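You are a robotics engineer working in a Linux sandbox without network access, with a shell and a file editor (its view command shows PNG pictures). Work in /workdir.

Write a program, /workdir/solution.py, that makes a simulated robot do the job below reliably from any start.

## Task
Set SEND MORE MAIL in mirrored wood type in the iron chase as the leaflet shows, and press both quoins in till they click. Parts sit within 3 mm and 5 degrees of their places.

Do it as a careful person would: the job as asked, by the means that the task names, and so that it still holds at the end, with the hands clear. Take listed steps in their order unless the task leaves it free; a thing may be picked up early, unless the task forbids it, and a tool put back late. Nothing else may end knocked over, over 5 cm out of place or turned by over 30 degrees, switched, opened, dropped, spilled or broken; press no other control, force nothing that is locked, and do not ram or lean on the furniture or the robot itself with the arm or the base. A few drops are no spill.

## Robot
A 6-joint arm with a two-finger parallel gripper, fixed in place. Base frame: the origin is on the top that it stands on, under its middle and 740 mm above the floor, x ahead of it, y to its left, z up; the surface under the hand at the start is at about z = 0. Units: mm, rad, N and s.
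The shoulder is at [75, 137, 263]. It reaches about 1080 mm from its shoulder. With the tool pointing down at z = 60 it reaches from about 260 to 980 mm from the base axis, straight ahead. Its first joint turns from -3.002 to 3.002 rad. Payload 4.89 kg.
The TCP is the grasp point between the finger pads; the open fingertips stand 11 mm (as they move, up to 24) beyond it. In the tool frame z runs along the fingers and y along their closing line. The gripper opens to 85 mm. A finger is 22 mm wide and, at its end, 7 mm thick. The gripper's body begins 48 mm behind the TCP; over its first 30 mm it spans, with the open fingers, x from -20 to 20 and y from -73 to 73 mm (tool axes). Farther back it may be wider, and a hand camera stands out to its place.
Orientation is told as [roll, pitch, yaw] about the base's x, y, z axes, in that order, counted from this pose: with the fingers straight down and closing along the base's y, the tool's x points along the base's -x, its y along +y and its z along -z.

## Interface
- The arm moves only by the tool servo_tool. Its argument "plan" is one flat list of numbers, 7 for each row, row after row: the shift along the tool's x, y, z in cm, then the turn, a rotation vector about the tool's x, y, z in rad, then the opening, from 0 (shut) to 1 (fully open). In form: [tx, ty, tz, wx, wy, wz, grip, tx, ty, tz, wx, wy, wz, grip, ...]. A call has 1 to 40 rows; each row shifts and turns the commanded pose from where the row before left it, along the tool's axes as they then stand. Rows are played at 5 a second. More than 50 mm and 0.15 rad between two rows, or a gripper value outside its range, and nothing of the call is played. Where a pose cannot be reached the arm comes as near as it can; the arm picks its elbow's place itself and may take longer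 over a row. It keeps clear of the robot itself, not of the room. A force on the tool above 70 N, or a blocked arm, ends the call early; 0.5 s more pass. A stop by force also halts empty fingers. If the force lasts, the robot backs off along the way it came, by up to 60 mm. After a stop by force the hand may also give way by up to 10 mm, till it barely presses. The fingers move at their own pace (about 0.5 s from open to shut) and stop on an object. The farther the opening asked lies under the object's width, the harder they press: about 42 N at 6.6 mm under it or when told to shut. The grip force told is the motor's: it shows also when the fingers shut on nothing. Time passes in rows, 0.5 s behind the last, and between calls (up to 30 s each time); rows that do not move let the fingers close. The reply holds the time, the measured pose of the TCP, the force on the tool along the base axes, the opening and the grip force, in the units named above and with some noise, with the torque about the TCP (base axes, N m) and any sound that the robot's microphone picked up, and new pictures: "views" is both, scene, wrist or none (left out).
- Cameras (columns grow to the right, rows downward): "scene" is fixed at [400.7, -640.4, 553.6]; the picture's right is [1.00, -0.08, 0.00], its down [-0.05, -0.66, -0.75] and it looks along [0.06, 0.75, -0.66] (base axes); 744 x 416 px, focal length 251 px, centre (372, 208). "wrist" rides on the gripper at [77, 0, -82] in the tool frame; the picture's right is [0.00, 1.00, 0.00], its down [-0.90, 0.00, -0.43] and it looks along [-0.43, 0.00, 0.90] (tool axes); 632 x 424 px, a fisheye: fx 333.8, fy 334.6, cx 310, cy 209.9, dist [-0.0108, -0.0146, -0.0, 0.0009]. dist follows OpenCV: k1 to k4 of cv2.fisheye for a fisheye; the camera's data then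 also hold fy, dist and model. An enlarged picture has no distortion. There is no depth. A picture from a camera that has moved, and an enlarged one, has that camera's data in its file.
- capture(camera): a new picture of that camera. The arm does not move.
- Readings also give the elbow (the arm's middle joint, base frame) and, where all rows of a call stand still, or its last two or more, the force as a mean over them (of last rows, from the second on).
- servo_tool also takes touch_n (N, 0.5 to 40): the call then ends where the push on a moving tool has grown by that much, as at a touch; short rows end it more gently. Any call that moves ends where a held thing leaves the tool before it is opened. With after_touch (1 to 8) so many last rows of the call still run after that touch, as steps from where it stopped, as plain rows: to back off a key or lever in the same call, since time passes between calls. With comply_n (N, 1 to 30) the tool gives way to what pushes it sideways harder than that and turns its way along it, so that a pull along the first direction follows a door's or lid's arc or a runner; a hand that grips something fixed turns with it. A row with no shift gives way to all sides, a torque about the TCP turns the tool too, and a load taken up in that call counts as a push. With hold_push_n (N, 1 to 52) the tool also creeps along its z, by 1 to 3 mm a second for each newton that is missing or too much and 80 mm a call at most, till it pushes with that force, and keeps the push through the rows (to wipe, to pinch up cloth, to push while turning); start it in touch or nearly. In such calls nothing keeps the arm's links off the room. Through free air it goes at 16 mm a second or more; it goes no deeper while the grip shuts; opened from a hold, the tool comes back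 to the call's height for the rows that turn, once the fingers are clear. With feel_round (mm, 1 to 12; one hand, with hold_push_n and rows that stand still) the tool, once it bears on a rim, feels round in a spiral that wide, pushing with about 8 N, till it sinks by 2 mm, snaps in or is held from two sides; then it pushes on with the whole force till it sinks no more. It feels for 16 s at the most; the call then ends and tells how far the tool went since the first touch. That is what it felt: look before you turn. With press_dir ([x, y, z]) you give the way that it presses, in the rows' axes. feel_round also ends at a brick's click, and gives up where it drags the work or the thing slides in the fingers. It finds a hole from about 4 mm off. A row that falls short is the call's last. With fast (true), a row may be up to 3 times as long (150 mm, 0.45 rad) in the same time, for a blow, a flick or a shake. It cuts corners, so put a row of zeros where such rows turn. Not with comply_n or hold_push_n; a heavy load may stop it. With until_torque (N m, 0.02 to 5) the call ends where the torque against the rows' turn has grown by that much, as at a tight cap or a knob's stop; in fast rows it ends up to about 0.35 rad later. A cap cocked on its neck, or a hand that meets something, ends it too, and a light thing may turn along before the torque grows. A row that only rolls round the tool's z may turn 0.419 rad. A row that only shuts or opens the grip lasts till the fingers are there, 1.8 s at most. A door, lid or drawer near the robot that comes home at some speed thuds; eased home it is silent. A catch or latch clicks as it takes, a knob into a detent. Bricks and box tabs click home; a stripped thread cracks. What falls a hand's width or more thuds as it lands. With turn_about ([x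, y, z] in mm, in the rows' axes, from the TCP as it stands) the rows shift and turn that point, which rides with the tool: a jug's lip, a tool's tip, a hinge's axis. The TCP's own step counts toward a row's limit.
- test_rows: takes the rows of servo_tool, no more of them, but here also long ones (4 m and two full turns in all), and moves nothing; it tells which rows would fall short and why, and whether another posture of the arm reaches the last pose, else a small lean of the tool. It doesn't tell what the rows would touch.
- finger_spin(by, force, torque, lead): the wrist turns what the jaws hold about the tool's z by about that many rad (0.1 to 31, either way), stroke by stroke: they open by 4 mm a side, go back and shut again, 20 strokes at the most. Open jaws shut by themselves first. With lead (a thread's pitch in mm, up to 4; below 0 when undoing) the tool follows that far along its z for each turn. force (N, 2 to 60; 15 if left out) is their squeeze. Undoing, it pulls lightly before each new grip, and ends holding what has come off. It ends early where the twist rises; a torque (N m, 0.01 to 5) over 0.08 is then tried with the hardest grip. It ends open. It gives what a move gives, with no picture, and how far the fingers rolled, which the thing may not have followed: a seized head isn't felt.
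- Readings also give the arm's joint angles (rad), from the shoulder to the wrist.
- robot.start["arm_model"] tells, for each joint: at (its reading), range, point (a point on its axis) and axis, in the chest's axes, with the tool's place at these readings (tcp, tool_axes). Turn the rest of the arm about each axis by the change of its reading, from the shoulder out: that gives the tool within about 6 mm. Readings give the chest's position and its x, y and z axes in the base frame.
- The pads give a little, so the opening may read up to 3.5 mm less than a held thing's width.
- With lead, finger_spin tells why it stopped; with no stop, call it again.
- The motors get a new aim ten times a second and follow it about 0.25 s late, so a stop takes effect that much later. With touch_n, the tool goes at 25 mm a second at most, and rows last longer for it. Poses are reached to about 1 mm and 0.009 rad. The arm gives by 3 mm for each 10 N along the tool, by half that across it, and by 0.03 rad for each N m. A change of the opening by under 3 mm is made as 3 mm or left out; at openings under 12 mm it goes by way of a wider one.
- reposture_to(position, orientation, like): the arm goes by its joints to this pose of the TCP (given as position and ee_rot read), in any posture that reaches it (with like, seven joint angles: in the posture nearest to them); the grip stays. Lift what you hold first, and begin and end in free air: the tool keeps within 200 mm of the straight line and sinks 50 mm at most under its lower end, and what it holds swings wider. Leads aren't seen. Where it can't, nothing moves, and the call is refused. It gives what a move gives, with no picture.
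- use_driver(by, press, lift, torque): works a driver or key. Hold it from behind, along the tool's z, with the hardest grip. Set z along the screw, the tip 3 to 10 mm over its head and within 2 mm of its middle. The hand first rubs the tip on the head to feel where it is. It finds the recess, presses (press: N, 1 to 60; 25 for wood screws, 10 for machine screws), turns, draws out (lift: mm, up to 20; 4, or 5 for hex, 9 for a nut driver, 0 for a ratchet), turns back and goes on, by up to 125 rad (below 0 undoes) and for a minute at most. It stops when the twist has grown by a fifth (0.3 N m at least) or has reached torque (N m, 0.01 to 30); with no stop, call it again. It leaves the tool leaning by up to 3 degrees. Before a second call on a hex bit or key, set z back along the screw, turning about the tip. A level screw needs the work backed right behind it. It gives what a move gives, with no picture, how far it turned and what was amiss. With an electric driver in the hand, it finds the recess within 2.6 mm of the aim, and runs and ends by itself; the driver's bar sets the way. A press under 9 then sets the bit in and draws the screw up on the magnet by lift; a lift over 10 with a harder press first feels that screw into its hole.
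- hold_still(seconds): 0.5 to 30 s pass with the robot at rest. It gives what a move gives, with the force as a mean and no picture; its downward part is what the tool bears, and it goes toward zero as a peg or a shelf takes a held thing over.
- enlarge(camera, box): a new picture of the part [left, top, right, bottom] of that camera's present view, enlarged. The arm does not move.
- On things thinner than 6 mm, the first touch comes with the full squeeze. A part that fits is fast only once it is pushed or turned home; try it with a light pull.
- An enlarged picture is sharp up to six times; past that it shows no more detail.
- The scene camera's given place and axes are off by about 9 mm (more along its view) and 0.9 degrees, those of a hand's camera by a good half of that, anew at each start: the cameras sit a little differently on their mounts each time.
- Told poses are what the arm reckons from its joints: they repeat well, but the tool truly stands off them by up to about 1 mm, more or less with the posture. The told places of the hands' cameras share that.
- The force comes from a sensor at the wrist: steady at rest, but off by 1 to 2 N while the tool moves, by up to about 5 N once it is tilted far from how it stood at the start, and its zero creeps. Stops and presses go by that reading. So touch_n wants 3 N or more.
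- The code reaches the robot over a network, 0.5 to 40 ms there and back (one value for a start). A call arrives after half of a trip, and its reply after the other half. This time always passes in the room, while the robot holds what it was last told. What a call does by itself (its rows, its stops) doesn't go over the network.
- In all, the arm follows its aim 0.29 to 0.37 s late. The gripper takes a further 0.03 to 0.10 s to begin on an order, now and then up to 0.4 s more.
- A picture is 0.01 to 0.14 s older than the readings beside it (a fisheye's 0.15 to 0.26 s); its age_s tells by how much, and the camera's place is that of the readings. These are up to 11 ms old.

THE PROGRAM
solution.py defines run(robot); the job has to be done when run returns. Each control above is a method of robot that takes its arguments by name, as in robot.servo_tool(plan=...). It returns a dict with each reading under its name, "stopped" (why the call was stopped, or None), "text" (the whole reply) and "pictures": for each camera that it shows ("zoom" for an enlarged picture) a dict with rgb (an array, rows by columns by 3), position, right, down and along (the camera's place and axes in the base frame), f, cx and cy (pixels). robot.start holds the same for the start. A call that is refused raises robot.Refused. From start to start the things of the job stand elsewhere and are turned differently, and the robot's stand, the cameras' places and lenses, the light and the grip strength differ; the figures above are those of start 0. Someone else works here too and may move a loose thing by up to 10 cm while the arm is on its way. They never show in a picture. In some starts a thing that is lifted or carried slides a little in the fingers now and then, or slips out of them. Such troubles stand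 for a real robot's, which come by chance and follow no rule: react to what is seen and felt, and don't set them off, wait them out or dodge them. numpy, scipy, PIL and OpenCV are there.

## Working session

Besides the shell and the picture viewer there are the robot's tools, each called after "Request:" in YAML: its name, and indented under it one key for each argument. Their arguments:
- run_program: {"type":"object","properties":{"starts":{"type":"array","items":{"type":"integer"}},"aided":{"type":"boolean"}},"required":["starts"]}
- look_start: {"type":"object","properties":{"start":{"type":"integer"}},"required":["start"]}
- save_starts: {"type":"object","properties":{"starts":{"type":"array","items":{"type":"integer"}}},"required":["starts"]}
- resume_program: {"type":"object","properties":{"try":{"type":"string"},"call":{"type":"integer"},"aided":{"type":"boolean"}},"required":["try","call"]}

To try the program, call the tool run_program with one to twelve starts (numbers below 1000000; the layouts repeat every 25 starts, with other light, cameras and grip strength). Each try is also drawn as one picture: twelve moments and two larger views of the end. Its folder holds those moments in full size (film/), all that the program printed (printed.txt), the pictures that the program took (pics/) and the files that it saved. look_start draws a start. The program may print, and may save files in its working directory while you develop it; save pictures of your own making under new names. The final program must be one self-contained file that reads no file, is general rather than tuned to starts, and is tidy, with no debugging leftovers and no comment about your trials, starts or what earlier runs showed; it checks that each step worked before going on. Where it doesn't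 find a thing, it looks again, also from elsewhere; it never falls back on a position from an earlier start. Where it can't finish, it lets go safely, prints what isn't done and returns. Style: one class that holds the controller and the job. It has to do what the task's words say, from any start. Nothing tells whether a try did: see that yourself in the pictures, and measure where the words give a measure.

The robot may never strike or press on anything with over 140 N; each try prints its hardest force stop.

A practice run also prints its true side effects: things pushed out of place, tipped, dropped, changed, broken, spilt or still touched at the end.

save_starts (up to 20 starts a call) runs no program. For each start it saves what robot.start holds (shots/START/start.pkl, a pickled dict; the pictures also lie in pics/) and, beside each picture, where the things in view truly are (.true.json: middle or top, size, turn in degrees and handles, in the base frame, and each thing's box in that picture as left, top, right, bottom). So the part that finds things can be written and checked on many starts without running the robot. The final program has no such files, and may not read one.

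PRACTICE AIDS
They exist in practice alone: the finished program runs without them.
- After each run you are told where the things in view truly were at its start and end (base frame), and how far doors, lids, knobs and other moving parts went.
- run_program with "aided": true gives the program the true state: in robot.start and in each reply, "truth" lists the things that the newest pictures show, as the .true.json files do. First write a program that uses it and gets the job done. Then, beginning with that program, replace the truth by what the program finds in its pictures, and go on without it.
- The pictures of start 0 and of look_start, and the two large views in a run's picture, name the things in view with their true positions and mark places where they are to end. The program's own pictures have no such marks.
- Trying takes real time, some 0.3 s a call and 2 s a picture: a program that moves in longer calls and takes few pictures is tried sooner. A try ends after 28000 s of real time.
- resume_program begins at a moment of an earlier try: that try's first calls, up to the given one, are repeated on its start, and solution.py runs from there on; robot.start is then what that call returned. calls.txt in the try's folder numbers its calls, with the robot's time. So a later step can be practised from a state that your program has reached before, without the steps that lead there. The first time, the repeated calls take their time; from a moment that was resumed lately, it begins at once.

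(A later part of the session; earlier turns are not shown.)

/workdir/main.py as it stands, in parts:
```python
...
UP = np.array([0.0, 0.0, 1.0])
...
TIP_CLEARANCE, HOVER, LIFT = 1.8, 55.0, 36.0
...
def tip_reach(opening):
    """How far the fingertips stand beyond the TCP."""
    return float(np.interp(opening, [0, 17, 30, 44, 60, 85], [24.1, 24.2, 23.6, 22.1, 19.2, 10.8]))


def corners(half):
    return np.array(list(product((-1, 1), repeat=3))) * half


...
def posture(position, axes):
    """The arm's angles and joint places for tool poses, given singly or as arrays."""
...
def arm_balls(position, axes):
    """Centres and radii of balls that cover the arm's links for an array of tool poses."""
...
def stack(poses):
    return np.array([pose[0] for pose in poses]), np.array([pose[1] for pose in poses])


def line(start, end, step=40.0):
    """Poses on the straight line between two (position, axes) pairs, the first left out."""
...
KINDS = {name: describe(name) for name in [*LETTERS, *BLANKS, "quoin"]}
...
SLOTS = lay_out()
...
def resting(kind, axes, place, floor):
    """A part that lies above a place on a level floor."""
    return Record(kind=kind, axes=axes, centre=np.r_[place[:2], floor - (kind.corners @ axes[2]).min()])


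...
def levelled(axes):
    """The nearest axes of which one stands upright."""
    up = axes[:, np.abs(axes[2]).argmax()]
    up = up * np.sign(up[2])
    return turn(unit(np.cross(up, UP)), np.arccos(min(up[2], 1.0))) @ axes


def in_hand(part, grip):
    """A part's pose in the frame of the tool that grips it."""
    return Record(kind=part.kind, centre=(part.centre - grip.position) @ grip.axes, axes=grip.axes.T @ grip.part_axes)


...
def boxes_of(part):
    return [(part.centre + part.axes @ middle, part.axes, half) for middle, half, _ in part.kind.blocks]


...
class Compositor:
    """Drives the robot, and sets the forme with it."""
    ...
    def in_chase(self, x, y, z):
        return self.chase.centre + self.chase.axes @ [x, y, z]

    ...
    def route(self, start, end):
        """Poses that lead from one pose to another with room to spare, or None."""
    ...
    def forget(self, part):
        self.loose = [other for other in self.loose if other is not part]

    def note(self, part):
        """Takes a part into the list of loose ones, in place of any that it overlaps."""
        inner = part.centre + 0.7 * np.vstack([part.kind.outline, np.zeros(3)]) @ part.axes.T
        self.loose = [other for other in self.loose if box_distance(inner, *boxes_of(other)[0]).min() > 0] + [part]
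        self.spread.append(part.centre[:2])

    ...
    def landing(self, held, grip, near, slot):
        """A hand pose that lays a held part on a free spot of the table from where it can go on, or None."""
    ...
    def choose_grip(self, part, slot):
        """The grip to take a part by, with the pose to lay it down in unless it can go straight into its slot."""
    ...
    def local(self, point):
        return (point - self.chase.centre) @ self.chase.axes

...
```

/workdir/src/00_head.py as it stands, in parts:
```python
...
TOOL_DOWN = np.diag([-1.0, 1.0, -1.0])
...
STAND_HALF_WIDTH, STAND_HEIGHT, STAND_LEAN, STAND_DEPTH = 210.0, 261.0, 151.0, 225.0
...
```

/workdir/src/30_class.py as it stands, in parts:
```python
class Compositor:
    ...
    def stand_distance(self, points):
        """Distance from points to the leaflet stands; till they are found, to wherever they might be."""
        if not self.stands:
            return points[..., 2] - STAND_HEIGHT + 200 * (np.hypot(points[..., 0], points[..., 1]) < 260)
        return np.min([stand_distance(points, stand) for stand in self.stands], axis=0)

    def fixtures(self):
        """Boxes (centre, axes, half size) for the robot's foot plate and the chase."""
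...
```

```bash
cd /workdir; cat src/50_handle.py src/60_set.py; cat tails/dev.py tails/survey.py build.sh
```

```text
    # ------------------------------------------------------------------ choosing grips

    def approachable(self, grips):
        """Those of the grips that the open hand can reach and lift from, the best first."""
        kept = []
        for opening in {grip.opening for grip in grips}:
            group = [grip for grip in grips if grip.opening == opening]
            positions, axes = stack([(grip.position, grip.axes) for grip in group])
            fingers = axes[..., 2]
            room = np.min([self.slack(positions + shift, axes, opening, laden=False) - needed for shift, needed in
                           ((0, 0), (-20 * fingers, 0), (-HOVER * fingers, 3), (LIFT * UP, 1))], axis=0)
            effort = np.abs(posture(positions, axes).angles[:, 3] - posture(self.position, self.axes).angles[3])
            kept += [(grip.cost + 0.03 * turning, grip) for grip, spare, turning in zip(group, room, effort) if spare >= 0]
        return [grip for _, grip in sorted(kept, key=lambda entry: entry[0])]

    def setting_grips(self, part, slot):
        """The upright grips by which a part can go straight into its slot."""
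        way, grips = setting_way(slot.kind), []
        for alike, sign, spare in product(part.kind.alike, (1, -1), (14, 7)):
            axes = part.axes @ alike
            if axes[2, 2] > 0.9:
                local = tool_axes(sign * np.eye(3)[1 - way.closing])
                offset = way.tips + tip_reach(way.width) * UP
                grips.append(Record(position=part.centre + axes @ offset, axes=axes @ local, width=way.width,
                                    opening=max(way.width, 2 * part.kind.half[way.closing]) + spare, part_axes=axes,
                                    cost=1 / spare, end=(self.in_chase(*(slot.centre + offset + [0, -way.short, 26])),
                                                         self.chase.axes @ local)))
        if not grips:
            return []
        ends = stack([grip.end for grip in grips])
        starts = stack([(grip.position, grip.axes) for grip in grips])
        room = np.minimum(self.slack(*ends, way.width + 6), 30 + self.slack(ends[0] - 26 * UP, ends[1], 0.0))
        for grip, turning in zip(grips, np.abs(posture(*ends).angles - posture(*starts).angles)[:, 3]):
            grip.cost += 0.03 * turning
        return self.approachable([grip for grip, spare in zip(grips, room) if spare > 0])

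    def shifting_grips(self, part, flip):
        """Grips by which a part can be laid down elsewhere, as it lies or a quarter turn nearer to upright."""
        kind, grips = part.kind, []
        floor = part.centre[2] + (kind.corners @ part.axes[2]).min()
        pad = np.array([(x, 0, -back) for x in np.linspace(-10, 10, 9) for back in np.arange(1.0, 30, 2.5)])
        pitches = np.radians([45, 55, 62, 38, -38] if flip else [0, 12, 25, 38, 50, 60, -15, -30])
        for closing, sign, pitch in product(range(3), (1, -1), pitches):
            width = 2 * kind.half[closing]
            if abs(part.axes[2, closing]) > 0.5 or width > 60:
                continue
            side = np.cross(UP, sign * part.axes[:, closing])
            axes, end_pitch = tool_axes(side, pitch), pitch - flip * np.sign(pitch) * PI / 2
            up = part.axes.T @ axes @ tool_axes(side, end_pitch)[2]
            if flip and flips_needed(kind, up) >= flips_needed(kind, part.axes[2]):
                continue
            balls = np.concatenate(hand_balls(width))
            length, height = np.abs(side @ part.axes) @ kind.half, np.abs(part.axes[2]) @ kind.half
            lowest = floor + TIP_CLEARANCE + PAD_HALF_WIDTH * abs(np.sin(pitch))
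            heights = np.r_[lowest + np.array([0, 4, 8]), part.centre[2] + np.array([-8, 10, 30])[:3 * (height > 30)]]
            for along, tip_height in product(np.linspace(-length, length, 9 if length > 30 else 13), heights):
                tip = np.r_[(part.centre + along * side)[:2], tip_height]
                touching = (tip + pad @ axes.T - part.centre) @ part.axes
                touching = touching[(np.abs(touching) < kind.half).all(axis=1)]
                position = tip - tip_reach(width) * axes[:, 2]
                clearance = ((position + balls[:, :3] @ axes.T - part.centre) @ part.axes @ up - balls[:, 3]).min()
                if len(touching) >= 5 and clearance > (kind.corners @ up).min() + TIP_CLEARANCE - 0.4:
                    cost = (6 / len(touching) + np.linalg.norm(touching.mean(axis=0)) / 50 + 0.6 * (pitch < 0)
                            + 0.8 * max(abs(pitch), abs(end_pitch)))
                    grips += [Record(position=position, axes=axes, width=width, opening=width + spare,
                                     part_axes=part.axes, end_pitch=end_pitch, cost=cost + 3 / spare) for spare in (14, 8)]
        return self.approachable(grips)

    def next_grips(self, part, slot):
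        """The grips that bring a part nearer to being set."""
        if flips_needed(part.kind, part.axes[2]):
            return self.shifting_grips(part, flip=True)
        return self.setting_grips(part, slot)

    def landing(self, held, grip, near, slot):
        """A hand pose that lays a held part on a free spot of the table from where it can go on, or None."""
        outline = cv2.convexHull(np.float32(self.spread + [self.chase.centre[:2]]))
        spots = level_grid(self.chase.centre, yaw_of(self.chase.axes), (1000, 700), 35).reshape(-1, 3)
        spots = spots[[cv2.pointPolygonTest(outline, (x, y), True) > 10 for x, y, _ in spots]]
        room = np.min([box_distance(spots, *box) for box in self.obstacles()] + [self.stand_distance(spots)], axis=0)
        cost = (np.linalg.norm(spots - near, axis=1) / 6 + np.linalg.norm(spots - self.chase.centre, axis=1) / 6
                + np.abs(np.linalg.norm(spots, axis=1) - 640) / 3 - 2 * room.clip(max=110))
        axes = np.array([tool_axes(heading(yaw), grip.end_pitch) for yaw in np.arange(16) * PI / 8])
        for spot in [spots[k] for k in np.argsort(cost) if room[k] > 35][:25]:
            lying = [resting(held.kind, levelled(tool @ held.axes), spot, self.table) for tool in axes]
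            positions = np.array([part.centre for part in lying]) - axes @ held.centre
            spare = np.min([self.slack(positions + shift, axes, grip.width + 14, laden=False) - needed for shift, needed in
                            ((6 * UP, 5), (-HOVER * axes[..., 2], 8), (LIFT * UP, 8))], axis=0)
            angles = posture(positions, axes).angles
            effort = np.abs(angles - posture(grip.position, grip.axes).angles) @ [1, 1, 1, 1] + np.abs(angles[:, 2])
            for k in [k for k in np.argsort(effort) if spare[k] > 0][:5]:
                points = lying[k].centre + held.kind.outline @ lying[k].axes.T
                if min(box_distance(points, *box).min() for box in self.obstacles()) > 15 and self.next_grips(lying[k], slot):
                    return positions[k], axes[k]
        return None

    def choose_grip(self, part, slot):
        """The grip to take a part by, with the pose to lay it down in unless it can go straight into its slot."""
        upright = not flips_needed(part.kind, part.axes[2])
        for grip in self.setting_grips(part, slot)[:1] if upright else []:
            return Record(**vars(grip), landing=None)
        for flip in (True, False)[upright:]:
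            for grip in self.shifting_grips(part, flip)[:12:4]:
                others, self.loose = self.loose, [other for other in self.loose if other is not part]
                landing = self.landing(in_hand(part, grip), grip, part.centre, slot)
                self.loose = others
                if landing is not None:
                    return Record(**vars(grip), landing=landing)
        return None

    # ------------------------------------------------------------------ handling parts

    def pick(self, part, grip):
        """Goes over a part, looks at it again, and lifts it. Returns the grip as made, or None if it is gone."""
        self.opening = grip.opening
        self.travel(grip.position - HOVER * grip.axes[:, 2], grip.axes)
        found = self.look_again(part)
        if found is None:
            return None
        rotation = found.axes @ part.axes.T
        if np.linalg.norm(turn_vector(rotation)) > 0.3:
            return None
        grip = Record(**{**vars(grip), "position": found.centre + rotation @ (grip.position - part.centre),
                         "axes": rotation @ grip.axes, "part_axes": rotation @ grip.part_axes})
        if self.slack(grip.position[None], grip.axes[None])[0] < -2:
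            return None
        self.move(grip.position - 27 * grip.axes[:, 2], grip.axes)
        if self.move(grip.position, step=5.0, touch_n=5.0):
            self.move(self.position - 35 * self.axes[:, 2])
            raise RuntimeError(f"the fingers met something on their way to the {part.kind.name}")
        self.set_opening(max(grip.width - 9, 0.0))
        self.rest(2)
        if not -3.5 < self.reading["opening"] - grip.width < 1.5:
            self.set_opening(grip.opening)
            self.move(self.position - HOVER * self.axes[:, 2])
            raise RuntimeError(f"the {part.kind.name} was not gripped properly")
        position, axes = self.measured()
        self.forget(found)
        self.held = in_hand(found, Record(position=position, axes=axes, part_axes=grip.part_axes))
        self.held.centre[1], self.held.opening = 0.0, self.reading["opening"]
        self.held.axes = grip.axes.T @ grip.part_axes
        self.move(self.position + LIFT * UP, step=15.0)
        self.check_held()
        return grip

    def held_part(self):
        """Where the held part is in the room."""
        position, axes = self.measured()
        return Record(kind=self.held.kind, centre=position + axes @ self.held.centre, axes=axes @ self.held.axes)

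    def check_held(self):
        if self.reading["opening"] < self.held.opening - 3:
            raise RuntimeError(f"the {self.held.kind.name} slipped out of the fingers")

    def look_at_held(self):
        """Finds how the held part sits between the fingers now."""
        self.check_held()
        part, (position, axes) = self.held_part(), self.measured()
        view = self.zoom(part.centre + part.kind.corners @ part.axes.T, 12)
        canvas = make_canvas(view, part.centre, 2 * part.kind.radius + 80, FINE_STEP, view.axes @ spin(0.3))
        found = refine(canvas, part, axes.T[[0, 2]], [axes[:, 1]], reach=3.2)
        self.on_held(view, canvas, part, found)

    def on_held(self, *arguments):
        pass

    def release(self, spare):
        """Opens the fingers by a little. Returns the part, as it was held."""
        part, opening = self.held_part(), self.held.opening + spare
        self.held = None
        self.set_opening(opening)
        self.rest(2)
        return part

    def lay_down(self, position, axes):
        """Lays the held part on the table and draws the hand back."""
        self.travel(position + LIFT * UP, axes)
        self.look_at_held()
        self.move(position + 9 * UP)
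        self.touch(-12 * UP)
        self.check_held()
        part = self.release(14)
        self.note(resting(part.kind, levelled(part.axes), part.centre, self.table))
        self.move(self.position - HOVER * self.axes[:, 2], step=15.0)

    # ------------------------------------------------------------------ setting parts in the chase

    def local(self, point):
        return (point - self.chase.centre) @ self.chase.axes

    def hold_at(self, x, y, bottom):
        """Where the hand has to be for the held part to be above a place in the chase."""
        return self.in_chase(x, y, bottom + self.held.kind.half[2]) - self.axes @ self.held.centre

    def lower_into(self, x, y, bottom):
        """Lowers the held part at a place in the chase. Returns how far above the wanted height it came to rest."""
        self.move(self.hold_at(x, y, TYPE_TOP + 4))
        self.move(self.hold_at(x, y, bottom + 5), step=4.0, touch_n=3.0) or self.touch(-7 * UP)
        self.check_held()
        return self.local(self.held_part().centre)[2] - self.held.kind.half[2] - bottom

    def push(self, start, way, distance, tips, opening=0.0, sideways=False):
        """Pushes in the chase with the fingers' backs, or their sides, from a place for their leading face.

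        Returns how far the face had gone when it met resistance, or None.
        """
        lead = PAD_HALF_WIDTH if sideways else opening / 2 + (FINGERTIP if tips > RIM - 5.6 else FINGER)
        along = self.chase.axes @ [*way, 0]
        position = self.in_chase(*start, tips + tip_reach(opening)) - lead * along
        above = position + (TYPE_TOP + 8 - tips) * UP
        choices = np.array([tool_axes(sign * (along if sideways else np.cross(UP, along))) for sign in (1, -1)])
        room = np.minimum(*(self.slack(np.tile(place, (2, 1)), choices, opening) for place in (above, above + distance * along)))
        effort = np.abs(posture(np.tile(above, (2, 1)), choices).angles - posture(self.position, self.axes).angles)[:, 3]
        self.opening = opening
        self.travel(above, choices[np.argmax(room.clip(max=4) - 0.3 * effort)])
        went = None
        if not self.move(position, step=4.0, touch_n=4.0):
            if self.move(self.position + distance * along, step=2.0, touch_n=4.0):
                went = dot(self.measured()[0] - position, along)
            self.move(self.position - 3 * along)
        self.move(np.r_[self.position[:2], above[2]])
        return went

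    def push_up(self, part):
        """Pushes a part in the chase towards its head as far as it goes."""
        kind = part.kind
        x, y, _ = self.local(part.centre)
        rear, distance = y - kind.half[1], setting_way(kind).short + 12
        if kind.name == "reglet":
            return self.push((x, rear - 4), (0, 1), distance, BED + 2, opening=60.0, sideways=True)
        if kind.name in ("side strip", "foot strip"):
            x = max(x, PAD_HALF_WIDTH + 2.5 - INNER[0])
            return self.push((x, max(rear - 2.5, FINGERTIP + 2 - INNER[1])), (0, 1), distance, RIM - 4.5, opening=44.0)
        return self.push((x, rear - (7.5 if kind.face else 2)), (0, 1), distance, RIM - 5)

    def set_in_line(self, slot):
        """Stands the held part short of its slot, against its neighbour, and pushes it home."""
        way = setting_way(slot.kind)
        for aside in (5, 9, 13):
            if self.lower_into(slot.centre[0] - aside, slot.centre[1] - way.short, BED) < 2.5:
                break
        else:
            raise RuntimeError(f"the {slot.kind.name} does not go down to the bed")
        self.move(self.position + 1.0 * UP)
        self.touch((aside + 8) * self.chase.axes[:, 0])
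        return self.leave(5)

    def set_strip(self, slot):
        """Lowers the held strip into its gap as far as the fingers can go, and lets it down."""
        way = setting_way(slot.kind)
        middle = slot.centre[0] - (1.0 if slot.kind.name == "side strip" else 0.0)
        depth = RIM + 0.7 - way.tips[2] - slot.kind.half[2]
        for aside in (0, -0.8, 0.8, -1.6, 1.6, -2.5, 2.5, -3.5, 3.5):
            self.move(self.hold_at(middle + aside, slot.centre[1] - way.short, TYPE_TOP + 12))
            self.move(self.hold_at(middle + aside, slot.centre[1] - way.short, TYPE_TOP + 2))
            self.move(self.hold_at(middle + aside, slot.centre[1] - way.short, depth), step=2.0, touch_n=3.0)
            self.check_held()
            if self.local(self.held_part().centre)[2] - slot.kind.half[2] < depth + 4:
                return self.leave(4)
        raise RuntimeError(f"the {slot.kind.name} does not go into its gap")

    def set_quoin(self, slot):
        self.lower_into(*slot.centre[:2], BED)
        return self.leave(6)

    def leave(self, spare):
        """Lets go of the part in the chase and lifts the fingers clear. Returns the part."""
        self.check_held()
        part = self.release(spare)
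        self.move(np.r_[self.position[:2], self.table + TYPE_TOP + 10 + tip_reach(0)], step=10.0)
        return resting(part.kind, levelled(part.axes), part.centre, self.table + BED)

    def inspect(self, slot):
        """Looks at a slot from above. Returns the part that is there, or None."""
        expected = Record(kind=slot.kind, centre=self.in_chase(*slot.centre), axes=self.chase.axes)
        distance = 120 + 1.2 * slot.kind.radius
        position = expected.centre + (distance - 82) * UP - 55 * self.axes[:, 0]
        if self.slack(position[None], self.axes[None])[0] > 5:
            self.travel(position, self.axes)
        else:
            self.travel(*self.vantages(expected.centre, distance + 30)[0])
        view = self.zoom(expected.centre + slot.kind.corners @ expected.axes.T, 20)
        canvas = make_canvas(view, expected.centre + 8 * UP, 2 * slot.kind.radius + 60, FINE_STEP, spin(yaw_of(self.chase.axes) + 0.3))
        found = refine_lying(canvas, expected, reach=3.2, tops_only=True)
        self.on_inspect(view, canvas, expected, found)
        return found if found.quality > 0.45 else None

    def on_inspect(self, *arguments):
        pass

    def set_part(self, slot, grip):
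        """Sets the held part in its slot."""
        self.travel(grip.end[0] + 10 * UP, grip.end[1])
        self.look_at_held()
        name = slot.kind.name
        part = (self.set_quoin if name == "quoin" else self.set_strip if "strip" in name else self.set_in_line)(slot)
        self.forme[slot.number] = part
        if name != "quoin":
            self.push_up(part)
        self.forme[slot.number] = self.inspect(slot) or part

    def fill(self, slot):
        """Fetches a part for a slot, turns it upright if need be, and sets it."""
        for _ in range(10):
            parts = [part for part in self.loose if part.kind is slot.kind]
            if not parts:
                self.search(self.chase.centre, lambda: any(part.kind is slot.kind for part in self.loose), all_rests)
                continue
            part = parts[-1]
            grip = self.choose_grip(part, slot)
            if grip is None:
                raise RuntimeError(f"the {slot.kind.name} cannot be reached")
            grip = self.pick(part, grip)
            if grip is None:
                continue
            if grip.landing is not None:
                self.lay_down(*grip.landing)
            else:
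                return self.set_part(slot, grip)
        raise RuntimeError(f"the {slot.kind.name} could not be set")



import pickle, time as _time, traceback
np.set_printoptions(suppress=True, precision=1, linewidth=200)
PAL = dict(table=(90, 120, 90), grey=(160, 160, 160), wood=(40, 140, 230), dark=(40, 20, 60), pale=(170, 230, 250), red=(30, 30, 200), brass=(0, 255, 255), ink=(40, 20, 60))
def slim(v): return {**vars(v), 'rgb': v.rgb.astype(np.uint8), 'free': np.packbits(v.free), 'shape': v.free.shape}
class Spy:
    def __init__(s, r): s.r = r; s.start = r.start; s.Refused = r.Refused; s.n = 0; s.log = open('log.txt', 'w')
    def __getattr__(s, n):
        def f(**k):
            d = getattr(s.r, n)(**k); s.n += 1
            if 'position' in d and n not in ('capture', 'enlarge'):
                extra = [l[:110] for l in d['text'].split('\n') if l.split(':')[0] not in ('time', 'position', 'ee_rot', 'ft_force', 'mean force', 'torque', 'opening', 'gripper_force', 'joint angles', 'elbow', 'chest position', 'chest axes', "joints allow a turn about the tool's z of", 'stops so far')]
                j = s.job; p = np.array(d['position']); loc = j.local(p) if j.chase is not None else p
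                print(f"   #{s.n} t{d['time']:.0f} rows{len(k.get('plan', []))//7} {'T' if 'touch_n' in k else ''}", loc, 'F', d['ft_force'], 'op', d['opening'], d['gripper_force'], extra or '', file=s.log, flush=True)
            else: print(f"   #{s.n} {n}", file=s.log, flush=True)
            return d
        return f
class Dev(Compositor):
    def say(s, *a): print(f'[{s.robot.n}]', *a, file=s.robot.log, flush=True)
    def desc(s, p): return f"{p.kind.name} at {s.local(p.centre)} up {p.axes[2].round(1)} yaw {np.degrees(yaw_of(s.chase.axes.T @ p.axes)):.1f} q {getattr(p, 'quality', 0):.2f}"
    def dump(s, tag, view, **k): pickle.dump(dict(view=slim(view), chase=s.chase, pose=s.measured(), **k), open(f'd{s.robot.n:04d}_{tag}.pkl', 'wb'))
    def note(s, p): s.say('note', s.desc(p)); super().note(p)
    def fill(s, slot): s.say('FILL', slot.number, slot.kind.name); s.state(f's{slot.number:02d}'); super().fill(slot)
    def state(s, tag): pickle.dump({**{k: v for k, v in vars(s).items() if k not in ('robot', 'reading', 'lens')}, 'call': s.robot.n}, open(f'state_{tag}.pkl', 'wb'))
    def choose_grip(s, part, slot):
        t = _time.time(); g = super().choose_grip(part, slot)
        s.say('grip', s.desc(part), None if g is None else (np.degrees(posture(g.position, g.axes).angles), getattr(g, 'end_pitch', None), g.opening, None if g.landing is None else s.local(g.landing[0])), f'{_time.time() - t:.1f}s'); return g
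    def on_held(s, view, canvas, part, found):
        a = s.measured()[1]; s.say('held', part.kind.name, 'shift', (found.centre - part.centre) @ a, 'pitch', np.degrees(turn_vector(found.axes @ part.axes.T) @ a[:, 1]).round(1), 'q', round(found.quality, 2)); s.dump('held', view, part=part)
    def on_inspect(s, view, canvas, part, found):
        s.say('INSPECT', part.kind.name, 'off', (found.centre - part.centre) @ s.chase.axes, 'yaw', np.degrees(turn_vector(found.axes @ part.axes.T)[2]).round(1), 'q', round(found.quality, 2)); s.dump('insp', view, part=part)
    def push(s, *a, **k):
        r = super().push(*a, **k); s.say('push', np.array(a[0]), a[1:], 'went', r); return r
def start(robot):
    spy = Spy(robot); j = Dev(spy); spy.job = j; return j
def run(robot):
    j = start(robot); t = _time.time()
    try: j.survey()
    finally: j.state('survey')
    print('missing', [k.name for k in j.missing()], len(j.loose), 'mount', j.mount[:3], j.mount[3:] * 1000, 'yaw', np.degrees(yaw_of(j.chase.axes)).round(2), round(_time.time() - t))
#!/bin/bash
cat src/[0-9]*.py > main.py; cat main.py ${1:+tails/dev.py} $1 > solution.py
```

```bash
cd /workdir; ls pics v runs/015_start0 | head -80; cat runs/015_start0/log.txt | grep note | head -30
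```

```text
pics:

runs/015_start0:
calls.txt
film
film.png
log.txt
pics
printed.txt
solution.py
state_survey.pkl

v:
a.png
b.png
l1.png
l2.png
l3.png
sc0.png
sc1.png
w.png
[43] note O at [ -64.4 -266.    10. ] up [0. 0. 1.] yaw 54.1 q 0.76
[45] note L at [-101.2 -185.    10. ] up [0. 0. 1.] yaw -13.8 q 0.77
[46] note E at [-150.   -91.3   10. ] up [0. 0. 1.] yaw -58.3 q 0.72
[48] note N at [-165.1  -26.3   10. ] up [0. 0. 1.] yaw 60.5 q 0.73
[49] note E at [  21.4 -172.2   10. ] up [0. 0. 1.] yaw -153.7 q 0.70
[50] note reglet at [ 163.1 -290.3    4.3] up [0. 1. 0.] yaw -32.5 q 0.90
[51] note R at [-214.3  107.3   10. ] up [0. 0. 1.] yaw -47.6 q 0.69
[52] note A at [-306.8  231.5   10. ] up [0. 0. 1.] yaw 41.1 q 0.75
[53] note side strip at [125.9 -98.3   8. ] up [0. 0. 1.] yaw -10.1 q 0.60
[56] note foot strip at [234.1 -26.2   8. ] up [0. 0. 1.] yaw 84.3 q 0.81
[58] note quoin at [130.2  45.1   9. ] up [0. 1. 0.] yaw 158.3 q 0.79
[59] note spacer at [189.   95.3   8. ] up [0. 0. 1.] yaw 101.0 q 0.95
[60] note reglet at [333.7  47.7   4.3] up [0. 1. 0.] yaw -2.1 q 0.96
[61] note quoin at [373.1  -9.3   9. ] up [0. 1. 0.] yaw 49.6 q 0.59
[66] note M at [-408.4 -205.2   10. ] up [0. 0. 1.] yaw 51.8 q 0.73
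[67] note D at [-425.   -65.5   10. ] up [0. 0. 1.] yaw -134.4 q 0.73
[68] note M at [-329.6  -78.9   10. ] up [0. 0. 1.] yaw -18.2 q 0.78
[69] note S at [-176.8 -158.8   10. ] up [0. 0. 1.] yaw -101.6 q 0.71
[70] note I at [-230.4  -20.2   10. ] up [0. 0. 1.] yaw -20.1 q 0.72
```

View /workdir/start0/pics/000_scene.png

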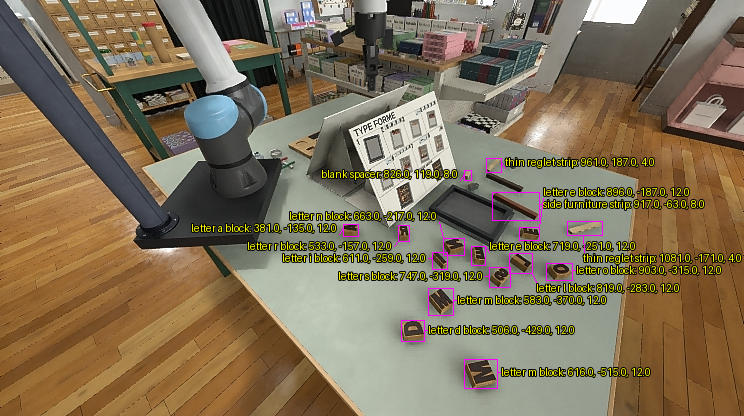

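```bash
cd /workdir; python3 -c "
from PIL import Image
for n in ['l1','l2','l3']: print(n, Image.open(f'v/{n}.png').size)"
```

```text
l1 (1440, 1264)
l2 (1264, 1264)
l3 (1264, 1264)
```

View /workdir/v/l2.png

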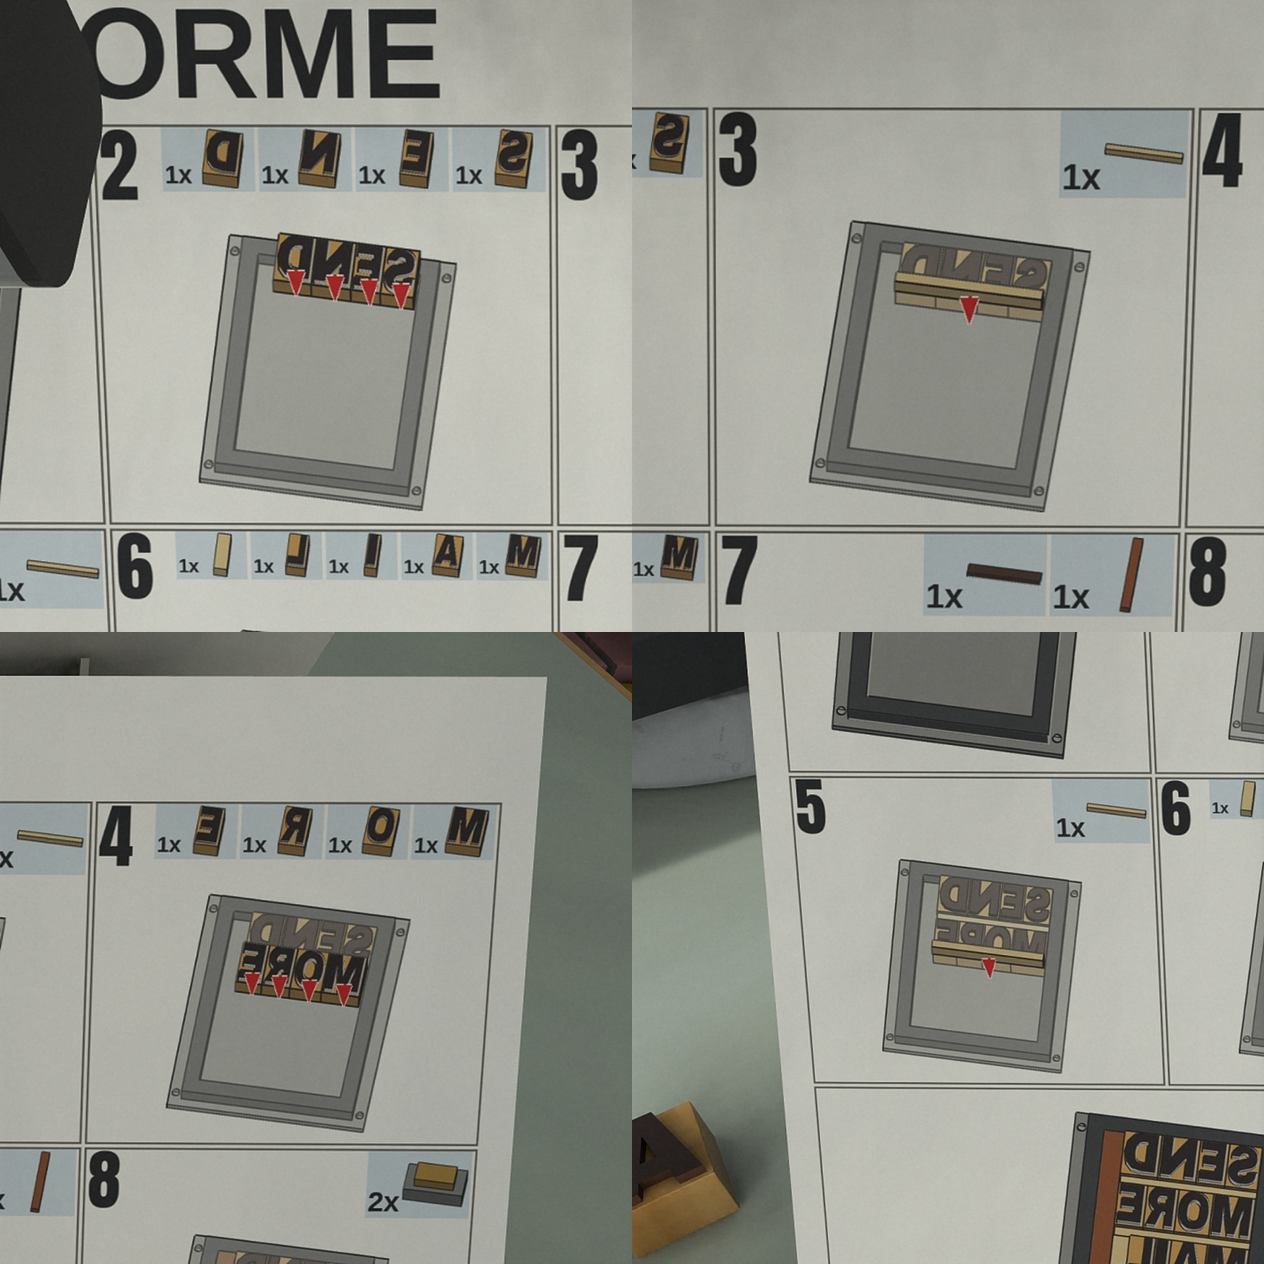

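View /workdir/v/l3.png

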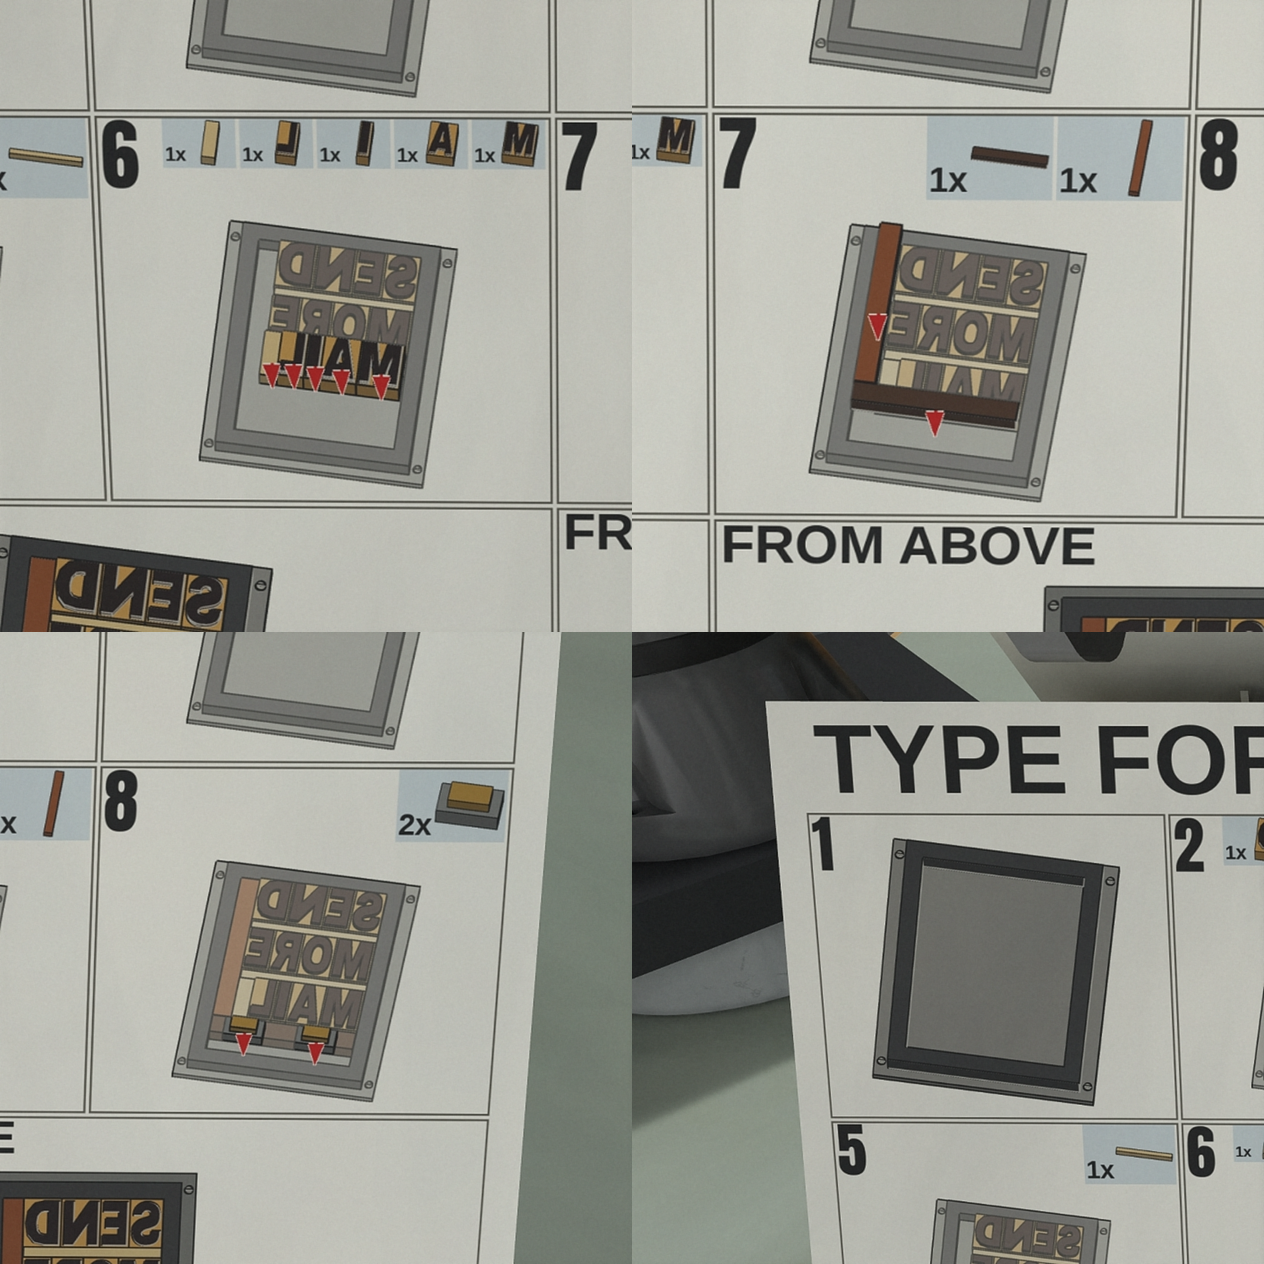

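```bash
cd /workdir; ./build.sh; cat > off.py <<'EOF'
import pickle, time, sys, numpy as np
import main as M
from main import *
np.set_printoptions(suppress=True, precision=1, linewidth=200)
def load(path):
    st = pickle.load(open(path,'rb'))
    j = Compositor.__new__(Compositor); vars(j).update(st)
    for p in j.loose + list(j.forme.values()) + ([j.held] if j.held else []): p.kind = KINDS[p.kind.name]
    return j
EOF
cat > t7.py <<'EOF'
from off import *
for path in sys.argv[1:]:
    j = load(path); print(path)
    for slot in SLOTS:
        part = [p for p in j.loose if p.kind is slot.kind][-1]
        for step in range(4):
            t = time.time(); g = j.choose_grip(part, slot); dt = time.time()-t
            if g is None: print(slot.number, slot.kind.name, 'NONE', j.local(part.centre), np.linalg.norm(part.centre).round(), f'{dt:.1f}s'); j.forget(part); break
            t=time.time(); r = j.route((j.position,j.axes),(g.position-HOVER*g.axes[:,2], g.axes)); 
            print(slot.number, slot.kind.name, j.local(part.centre), 'r', np.linalg.norm(part.centre).round(), 'ang', np.degrees(posture(g.position,g.axes).angles), 'op', g.opening, 'tip', (g.position+tip_reach(g.width)*g.axes[:,2]-part.centre)@part.axes, 'end', None if g.landing is None else (np.degrees(g.end_pitch).round(), j.local(g.landing[0])), f'{dt:.1f}s', 'route', None if r is None else len(r[0]), f'{time.time()-t:.1f}')
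            j.forget(part); held = in_hand(part, g)
            if g.landing is None:
                j.position, j.axes = g.end; j.position = j.position + 30*UP
                j.forme[slot.number] = Record(kind=slot.kind, centre=j.in_chase(*slot.centre), axes=j.chase.axes); break
            pos, ax = g.landing
            part = resting(part.kind, levelled(ax@held.axes), pos+ax@held.centre, j.table); j.note(part)
            j.position, j.axes = pos-HOVER*ax[:,2], ax
EOF
time python3 t7.py runs/015_start0/state_survey.pkl runs/015_start10/state_survey.pkl
```

```text
runs/015_start0/state_survey.pkl
0 S [-176.8 -158.8   10. ] r 813.0 ang [-35.1   0.    0.   21.6] op 56.0 tip [0.  0.  1.5] end None 0.0s route 24 0.0
1 E [  21.4 -172.2   10. ] r 917.0 ang [-21.6   0.    0.  -92.9] op 56.0 tip [-1.  -0.   1.5] end None 0.0s route 8 0.0
2 N [-165.1  -26.3   10. ] r 697.0 ang [-31.9   0.    0.   42.6] op 56.0 tip [0.  0.  1.5] end None 0.0s route 12 0.0
3 D [-425.   -65.5   10. ] r 663.0 ang [-56.4   0.    0.   33.1] op 56.0 tip [0.  0.  1.5] end None 0.0s route 14 0.0
4 reglet [333.7  47.7   4.3] r 981.0 ang [ -3.5  28.3  26.4 140.5] op 30.0 tip [14.2  4.3 -0. ] end (np.float64(-52.0), array([-328.4,   43.5,   57.6])) 0.4s route 36 0.0
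4 reglet [-350.    52.5   57. ] r 561.0 ang [-55.2 -44.3   8.7   8.8] op 22.5 tip [8.  0.  1.3] end (np.float64(-45.0), array([-350. ,   61.6,   26.4])) 0.3s route 26 0.0
4 reglet [-350.    52.5    8. ] r 558.0 ang [-50.4   0.    0.   -5.4] op 22.5 tip [-0. -0. -4.] end None 0.0s route 10 0.0
5 M [-329.6  -78.9   10. ] r 691.0 ang [-47.4   0.    0.  -74.1] op 56.0 tip [0.  0.  1.5] end None 0.0s route 11 0.0
6 O [ -64.4 -266.    10. ] r 956.0 ang [ -29.1    0.     0.  -128.2] op 56.0 tip [0.  0.  1.5] end None 0.0s route 11 0.0
7 R [-214.3  107.3   10. ] r 556.0 ang [-34.    0.    0.  -31.4] op 56.0 tip [0.  0.  1.5] end None 0.0s route 10 0.0
8 E [-150.   -91.3   10. ] r 762.0 ang [-31.9   0.    0.  -18.7] op 56.0 tip [-1.  -0.   1.5] end None 0.0s route 11 0.0
9 reglet NONE [ 163.1 -290.3    4.3] 1094.0 0.2s
10 M [-408.4 -205.2   10. ] r 804.0 ang [ -53.     0.     0.  -149.8] op 56.0 tip [0.  0.  1.5] end None 0.0s route 13 0.0
11 A [-306.8  231.5   10. ] r 403.0 ang [ -45.6    0.     0.  -131.7] op 56.0 tip [0.  0.  1.5] end None 0.0s route 14 0.0
12 I [-230.4  -20.2   10. ] r 664.0 ang [-38.4   0.    0.  -63.3] op 56.0 tip [-6.5  0.   1.5] end None 0.0s route 9 0.0
13 L [-101.2 -185.    10. ] r 867.0 ang [-30.1   0.    0.  -61.3] op 56.0 tip [-2.   0.   1.5] end None 0.0s route 7 0.0
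14 spacer [189.   95.3   8. ] r 835.0 ang [  -1.3    0.     0.  -147.4] op 56.0 tip [-6.  0. -4.] end None 0.0s route 17 0.0
15 side strip [125.9 -98.3   8. ] r 921.0 ang [ -13.6    0.     0.  -138.5] op 31.0 tip [ -0.  -12.    2.5] end None 0.0s route 14 0.0
16 foot strip [234.1 -26.2   8. ] r 946.0 ang [  -4.5    0.     0.  -133.8] op 31.0 tip [0.  0.  2.5] end None 0.0s route 10 0.0
17 quoin [373.1  -9.3   9. ] r 1045.0 ang [ 2.1 30.   1.3 -2.2] op 50.0 tip [ 0.  -1.7  4.7] end (np.float64(-30.0), array([-212.6,   23.8,   27.2])) 0.9s route 14 0.0
17 quoin [-210.    17.5    9. ] r 638.0 ang [-32.1 -44.6  -6.8  -6.8] op 50.0 tip [-0.   0.6  2.3] end (np.float64(-45.0), array([-216.4,   33. ,   25.6])) 0.1s route 15 0.0
17 quoin [-210.    17.5    7. ] r 638.0 ang [ -35.3    0.     0.  -102.8] op 32.0 tip [ 0. -0. 10.] end None 0.0s route 24 0.0
18 quoin [130.2  45.1   9. ] r 821.0 ang [  -6.9    0.     0.  -120.2] op 50.0 tip [ 0.  -7.2  1.2] end (np.float64(0.0), array([-208.9,   17.9,   24.8])) 1.4s route 12 0.0
18 quoin [-210.    17.5    9. ] r 638.0 ang [-16.6  -5.9 -44.7 -81.7] op 50.0 tip [0.  0.6 2.3] end (np.float64(-45.0), array([-225.5,   23.9,   25.6])) 0.1s route 12 0.0
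18 quoin [-210.    17.5    7. ] r 638.0 ang [ -35.3    0.     0.  -147.8] op 32.0 tip [ 0. -0. 10.] end None 0.0s route 24 0.0
runs/015_start10/state_survey.pkl
0 S NONE [-367.   273.2   10. ] 231.0 0.9s
1 E [-198.  104.   10.] r 455.0 ang [ -36.     0.     0.  -135.4] op 56.0 tip [-1.  -0.   1.5] end None 0.0s route 22 0.0
2 N [-111.6  -69.6   10. ] r 648.0 ang [-30.2   0.    0.  104.3] op 56.0 tip [0.  0.  1.5] end None 0.0s route 7 0.0
3 D [163.   97.5  10. ] r 714.0 ang [  0.4   0.    0.  139.4] op 56.0 tip [0.  0.  1.5] end None 0.0s route 7 0.0
4 reglet [373.7 116.8   4.3] r 889.0 ang [  2.2 -17.2  34.4  61.2] op 30.0 tip [14.2  4.3  0. ] end (np.float64(-52.0), array([-166.1, -170.9,   57.6])) 0.9s route 21 0.0
4 reglet [-175.  -192.5   57. ] r 735.0 ang [-27.3 -26.7 -28.1 137. ] op 22.5 tip [-10.    0.    2.7] end (np.float64(52.0), array([-148.2, -181.4,   25.5])) 0.3s route 28 0.0
4 reglet [-175.  -192.5    8. ] r 733.0 ang [ -38.1    0.     0.  -105.6] op 22.5 tip [ 0. -0. -4.] end None 0.0s route 13 0.0
5 M [-254.4    7.1   10. ] r 518.0 ang [-38.9  -3.9 -11.4 -70.9] op 49.0 tip [-0.   3.5 -5.9] end (np.float64(12.0), array([-173.8, -192. ,   26.6])) 0.9s route 9 0.0
5 M [-175.  -192.5   10. ] r 733.0 ang [-38.1   0.    0.  -15.6] op 56.0 tip [-0.  -0.   1.5] end None 0.0s route 17 0.0
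6 O [-306.3 -171.2   10. ] r 677.0 ang [-74.8  -7.5  59.7  81.3] op 43.0 tip [ 0.  17.5  5.3] end (np.float64(60.0), array([-139.9, -177.9,   27.1])) 0.9s route None 1.6
6 O [-175.  -192.5   10. ] r 733.0 ang [-38.1  -0.    0.  -15.6] op 56.0 tip [0.  0.  1.5] end None 0.0s route 25 0.0
7 R [-305.4  110.    10. ] r 405.0 ang [-43.2  -2.  -11.8 -80.1] op 56.0 tip [ 8.7  0.  -5.9] end (np.float64(12.0), array([-161.7, -192.5,   25.9])) 0.8s route 10 0.0
7 R [-175.  -192.5   10. ] r 733.0 ang [-38.1   0.    0.  -83.1] op 56.0 tip [ 0.  -0.   1.5] end None 0.0s route 5 0.0
8 E [-289.3  -95.7   10. ] r 607.0 ang [-42.2   1.2 -11.9 -95.7] op 56.0 tip [ 8.   0.  -5.9] end (np.float64(12.0), array([-163.3, -187.7,   25.9])) 0.9s route 9 0.0
8 E [-175.  -192.5   10. ] r 733.0 ang [ -38.2    0.    -0.  -105.7] op 56.0 tip [-1.  -0.   1.5] end None 0.0s route 5 0.0
9 reglet [  33.9 -218.     4.3] r 851.0 ang [ -17.4   34.5  -17.  -156.9] op 30.0 tip [-14.3   4.3   0. ] end (np.float64(-52.0), array([-263.5, -106. ,   57.6])) 0.3s route 22 0.0
9 reglet [-280.  -122.5   57. ] r 638.0 ang [-37.6 -31.8 -22.1 148.8] op 22.5 tip [10.   0.  -2.7] end (np.float64(52.0), array([-148.2, -181.4,   25.5])) 0.6s route 29 0.0
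9 reglet [-175.  -192.5    8. ] r 733.0 ang [ -38.1   -0.     0.  -105.6] op 22.5 tip [-0.  0.  4.] end None 0.0s route 13 0.0
10 M [-439.3  -45.7   10. ] r 541.0 ang [-79.9   0.4  25.   91. ] op 49.0 tip [-0.  -3.5 -3.6] end (np.float64(25.0), array([-168.8, -192.5,   27.4])) 1.0s route None 1.8
10 M [-175.  -192.5   10. ] r 733.0 ang [-38.1   0.    0.    6.9] op 56.0 tip [0.  0.  1.5] end None 0.0s route 19 0.0
11 A [ -74.6 -295.1   10. ] r 866.0 ang [ -27.3   20.6  -14.5 -146.4] op 56.0 tip [ 5.  -0.  -3.6] end (np.float64(25.0), array([-173.3, -188.4,   26.7])) 0.9s route 18 0.0
11 A [-175.  -192.5   10. ] r 733.0 ang [-38.1   0.   -0.   29.4] op 56.0 tip [-0.   0.   1.5] end None 0.0s route 32 0.0
12 I [-181.1  -62.5   10. ] r 610.0 ang [ -37.8    0.     0.  -103.3] op 56.0 tip [-6.5  0.   1.5] end None 0.0s route 8 0.0
13 L [-419.5 -151.6   10. ] r 646.0 ang [-76.8  34.7  38.6 137.9] op 36.0 tip [ -0.  -10.5   0.2] end (np.float64(50.0), array([-202.7,  -90.5,   25.6])) 0.9s route None 2.2
13 L [-210.   -87.5   10. ] r 623.0 ang [-40.3   0.    0.   27.2] op 56.0 tip [-2.   0.   1.5] end None 0.0s route 24 0.0
14 spacer [191.6  -7.1   8. ] r 799.0 ang [ -4.2   0.    0.  -39.2] op 56.0 tip [-6.  0. -4.] end None 0.0s route 8 0.0
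15 side strip [ 230.6 -192.7    8. ] r 954.0 ang [-15.4   4.7  11.1 113.1] op 31.0 tip [-0.  35.8  0.1] end (np.float64(12.0), array([-181.1, -116.3,   31.8])) 0.3s route 28 0.0
15 side strip [-210.   -87.5    8. ] r 623.0 ang [-39.6  -0.   -0.  -39.6] op 31.0 tip [-0.  12.   2.5] end None 0.0s route 5 0.0
16 foot strip [ 296.2 -129.7    8. ] r 958.0 ang [ -6.2   9.5   7.4 142.2] op 31.0 tip [ 0.   0.  -3.9] end (np.float64(12.0), array([-206.4,  -91.1,   27.8])) 0.3s route 20 0.0
16 foot strip [-210.   -87.5    8. ] r 623.0 ang [-40.4  -0.   -0.  -40.4] op 31.0 tip [0.  0.  2.5] end None 0.0s route 5 0.0
17 quoin [283.3  75.3   9. ] r 828.0 ang [  5.6   0.    0.  -33.8] op 50.0 tip [ 0.  -7.2 -1.2] end (np.float64(0.0), array([243.9,  17.1,  24.8])) 1.2s route 10 0.0
17 quoin [245.   17.5   9. ] r 827.0 ang [ 10.9 -23.3 -30.9 129.9] op 50.0 tip [ 0.  -0.4  3.5] end (np.float64(52.0), array([227.3,  17.5,  24.6])) 0.1s route 36 0.0
17 quoin [245.   17.5   7. ] r 827.0 ang [ 0.4  0.   0.  45.4] op 32.0 tip [-0. -0. 10.] end None 0.0s route 28 0.0
18 quoin [139.1 -73.8   9. ] r 805.0 ang [   3.6   16.7  -42.4 -114. ] op 50.0 tip [0.  4.6 2.3] end (np.float64(-45.0), array([-190.8,  -95.4,   25.6])) 0.1s route 46 0.0
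18 quoin [-210.   -87.5    7. ] r 623.0 ang [-40.4  -0.   -0.   27.1] op 32.0 tip [ 0. -0. 10.] end None 0.0s route 26 0.0
real	0m21.898s
user	0m21.593s
sys	0m0.424s
```

```bash
cd /workdir; cat >> off.py <<'EOF'
def draw(j, poses=(), size=800, scale=0.55, name=None):
    im = np.full((size,size,3),255,np.uint8)
    def P(p): p=np.asarray(p); return np.stack([size*0.2+p[...,0]*scale, size/2-p[...,1]*scale],-1).astype(np.int32)
    def box(c,a,h,col): cv2.polylines(im,[cv2.convexHull(P(c+corners(h)@a.T))],True,col,1,cv2.LINE_AA)
    for b in j.fixtures(): box(*b,(0,0,0))
    for p in j.loose+list(j.forme.values()):
        box(*boxes_of(p)[0],(0,0,200)); cv2.putText(im,p.kind.name[:3],tuple(int(v) for v in P(p.centre)+[8,-8]),0,0.4,(0,100,0),1,cv2.LINE_AA)
    for s in j.stands:
        box(s.centre+s.axes@[0,STAND_DEPTH/2,0],s.axes,np.array([STAND_HALF_WIDTH,STAND_DEPTH/2,1]),(200,0,0))
        cv2.line(im,*[tuple(int(v) for v in P(s.centre+s.axes@[x,STAND_LEAN,0])) for x in (-210,210)],(200,0,200),2)
    for pos,ax in poses:
        c,r,w = arm_balls(pos[None],ax[None])
        d = j.stand_distance(c[0])-r
        for cc,rr,dd in zip(c[0],r,d): cv2.circle(im,tuple(int(v) for v in P(cc)),int(rr*scale),(0,0,255) if dd<5 else (180,180,180),1)
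    return im
EOF
python3 -c "
from off import *
a=load('runs/015_start0/state_survey.pkl'); b=load('runs/015_start10/state_survey.pkl')
M_=[p for p in b.loose if p.kind.name=='O'][0]
cv2.imwrite('v/a.png',np.hstack([draw(a),draw(b,[(M_.centre+[0,0,25],TOOL_DOWN)])]))
c,r,w=arm_balls((M_.centre+[0,0,25])[None],TOOL_DOWN[None]); print(np.c_[c[0],b.stand_distance(c[0])-r][:20])
"
```

```text
[[ 165.5   88.9  263.    -2.5]
 [ 179.1   72.8  287.9   -0.7]
 [ 192.8   56.6  312.9   16.2]
 [ 206.4   40.4  337.8   37.6]
 [ 220.    24.3  362.8   60.4]
 [ 233.6    8.1  387.7   84.1]
 [ 247.3   -8.1  412.6  108.1]
 [ 260.9  -24.2  437.6  132.4]
 [ 274.5  -40.4  462.5  156.9]
 [ 288.1  -56.5  487.4  181.5]
 [ 301.8  -72.7  512.4  206.2]
 [ 315.4  -88.9  537.3  230.9]
 [ 329.  -105.   562.3  255.6]
 [ 342.6 -121.2  587.2  280.4]
 [ 342.6 -121.2  587.2  272.4]
 [ 314.3 -145.   587.2  281.4]
 [ 286.  -168.9  587.2  294. ]
 [ 257.8 -192.7  587.2  309.9]
 [ 229.5 -216.6  587.2  328.7]
 [ 242.5 -205.6  587.2  335.7]]
```

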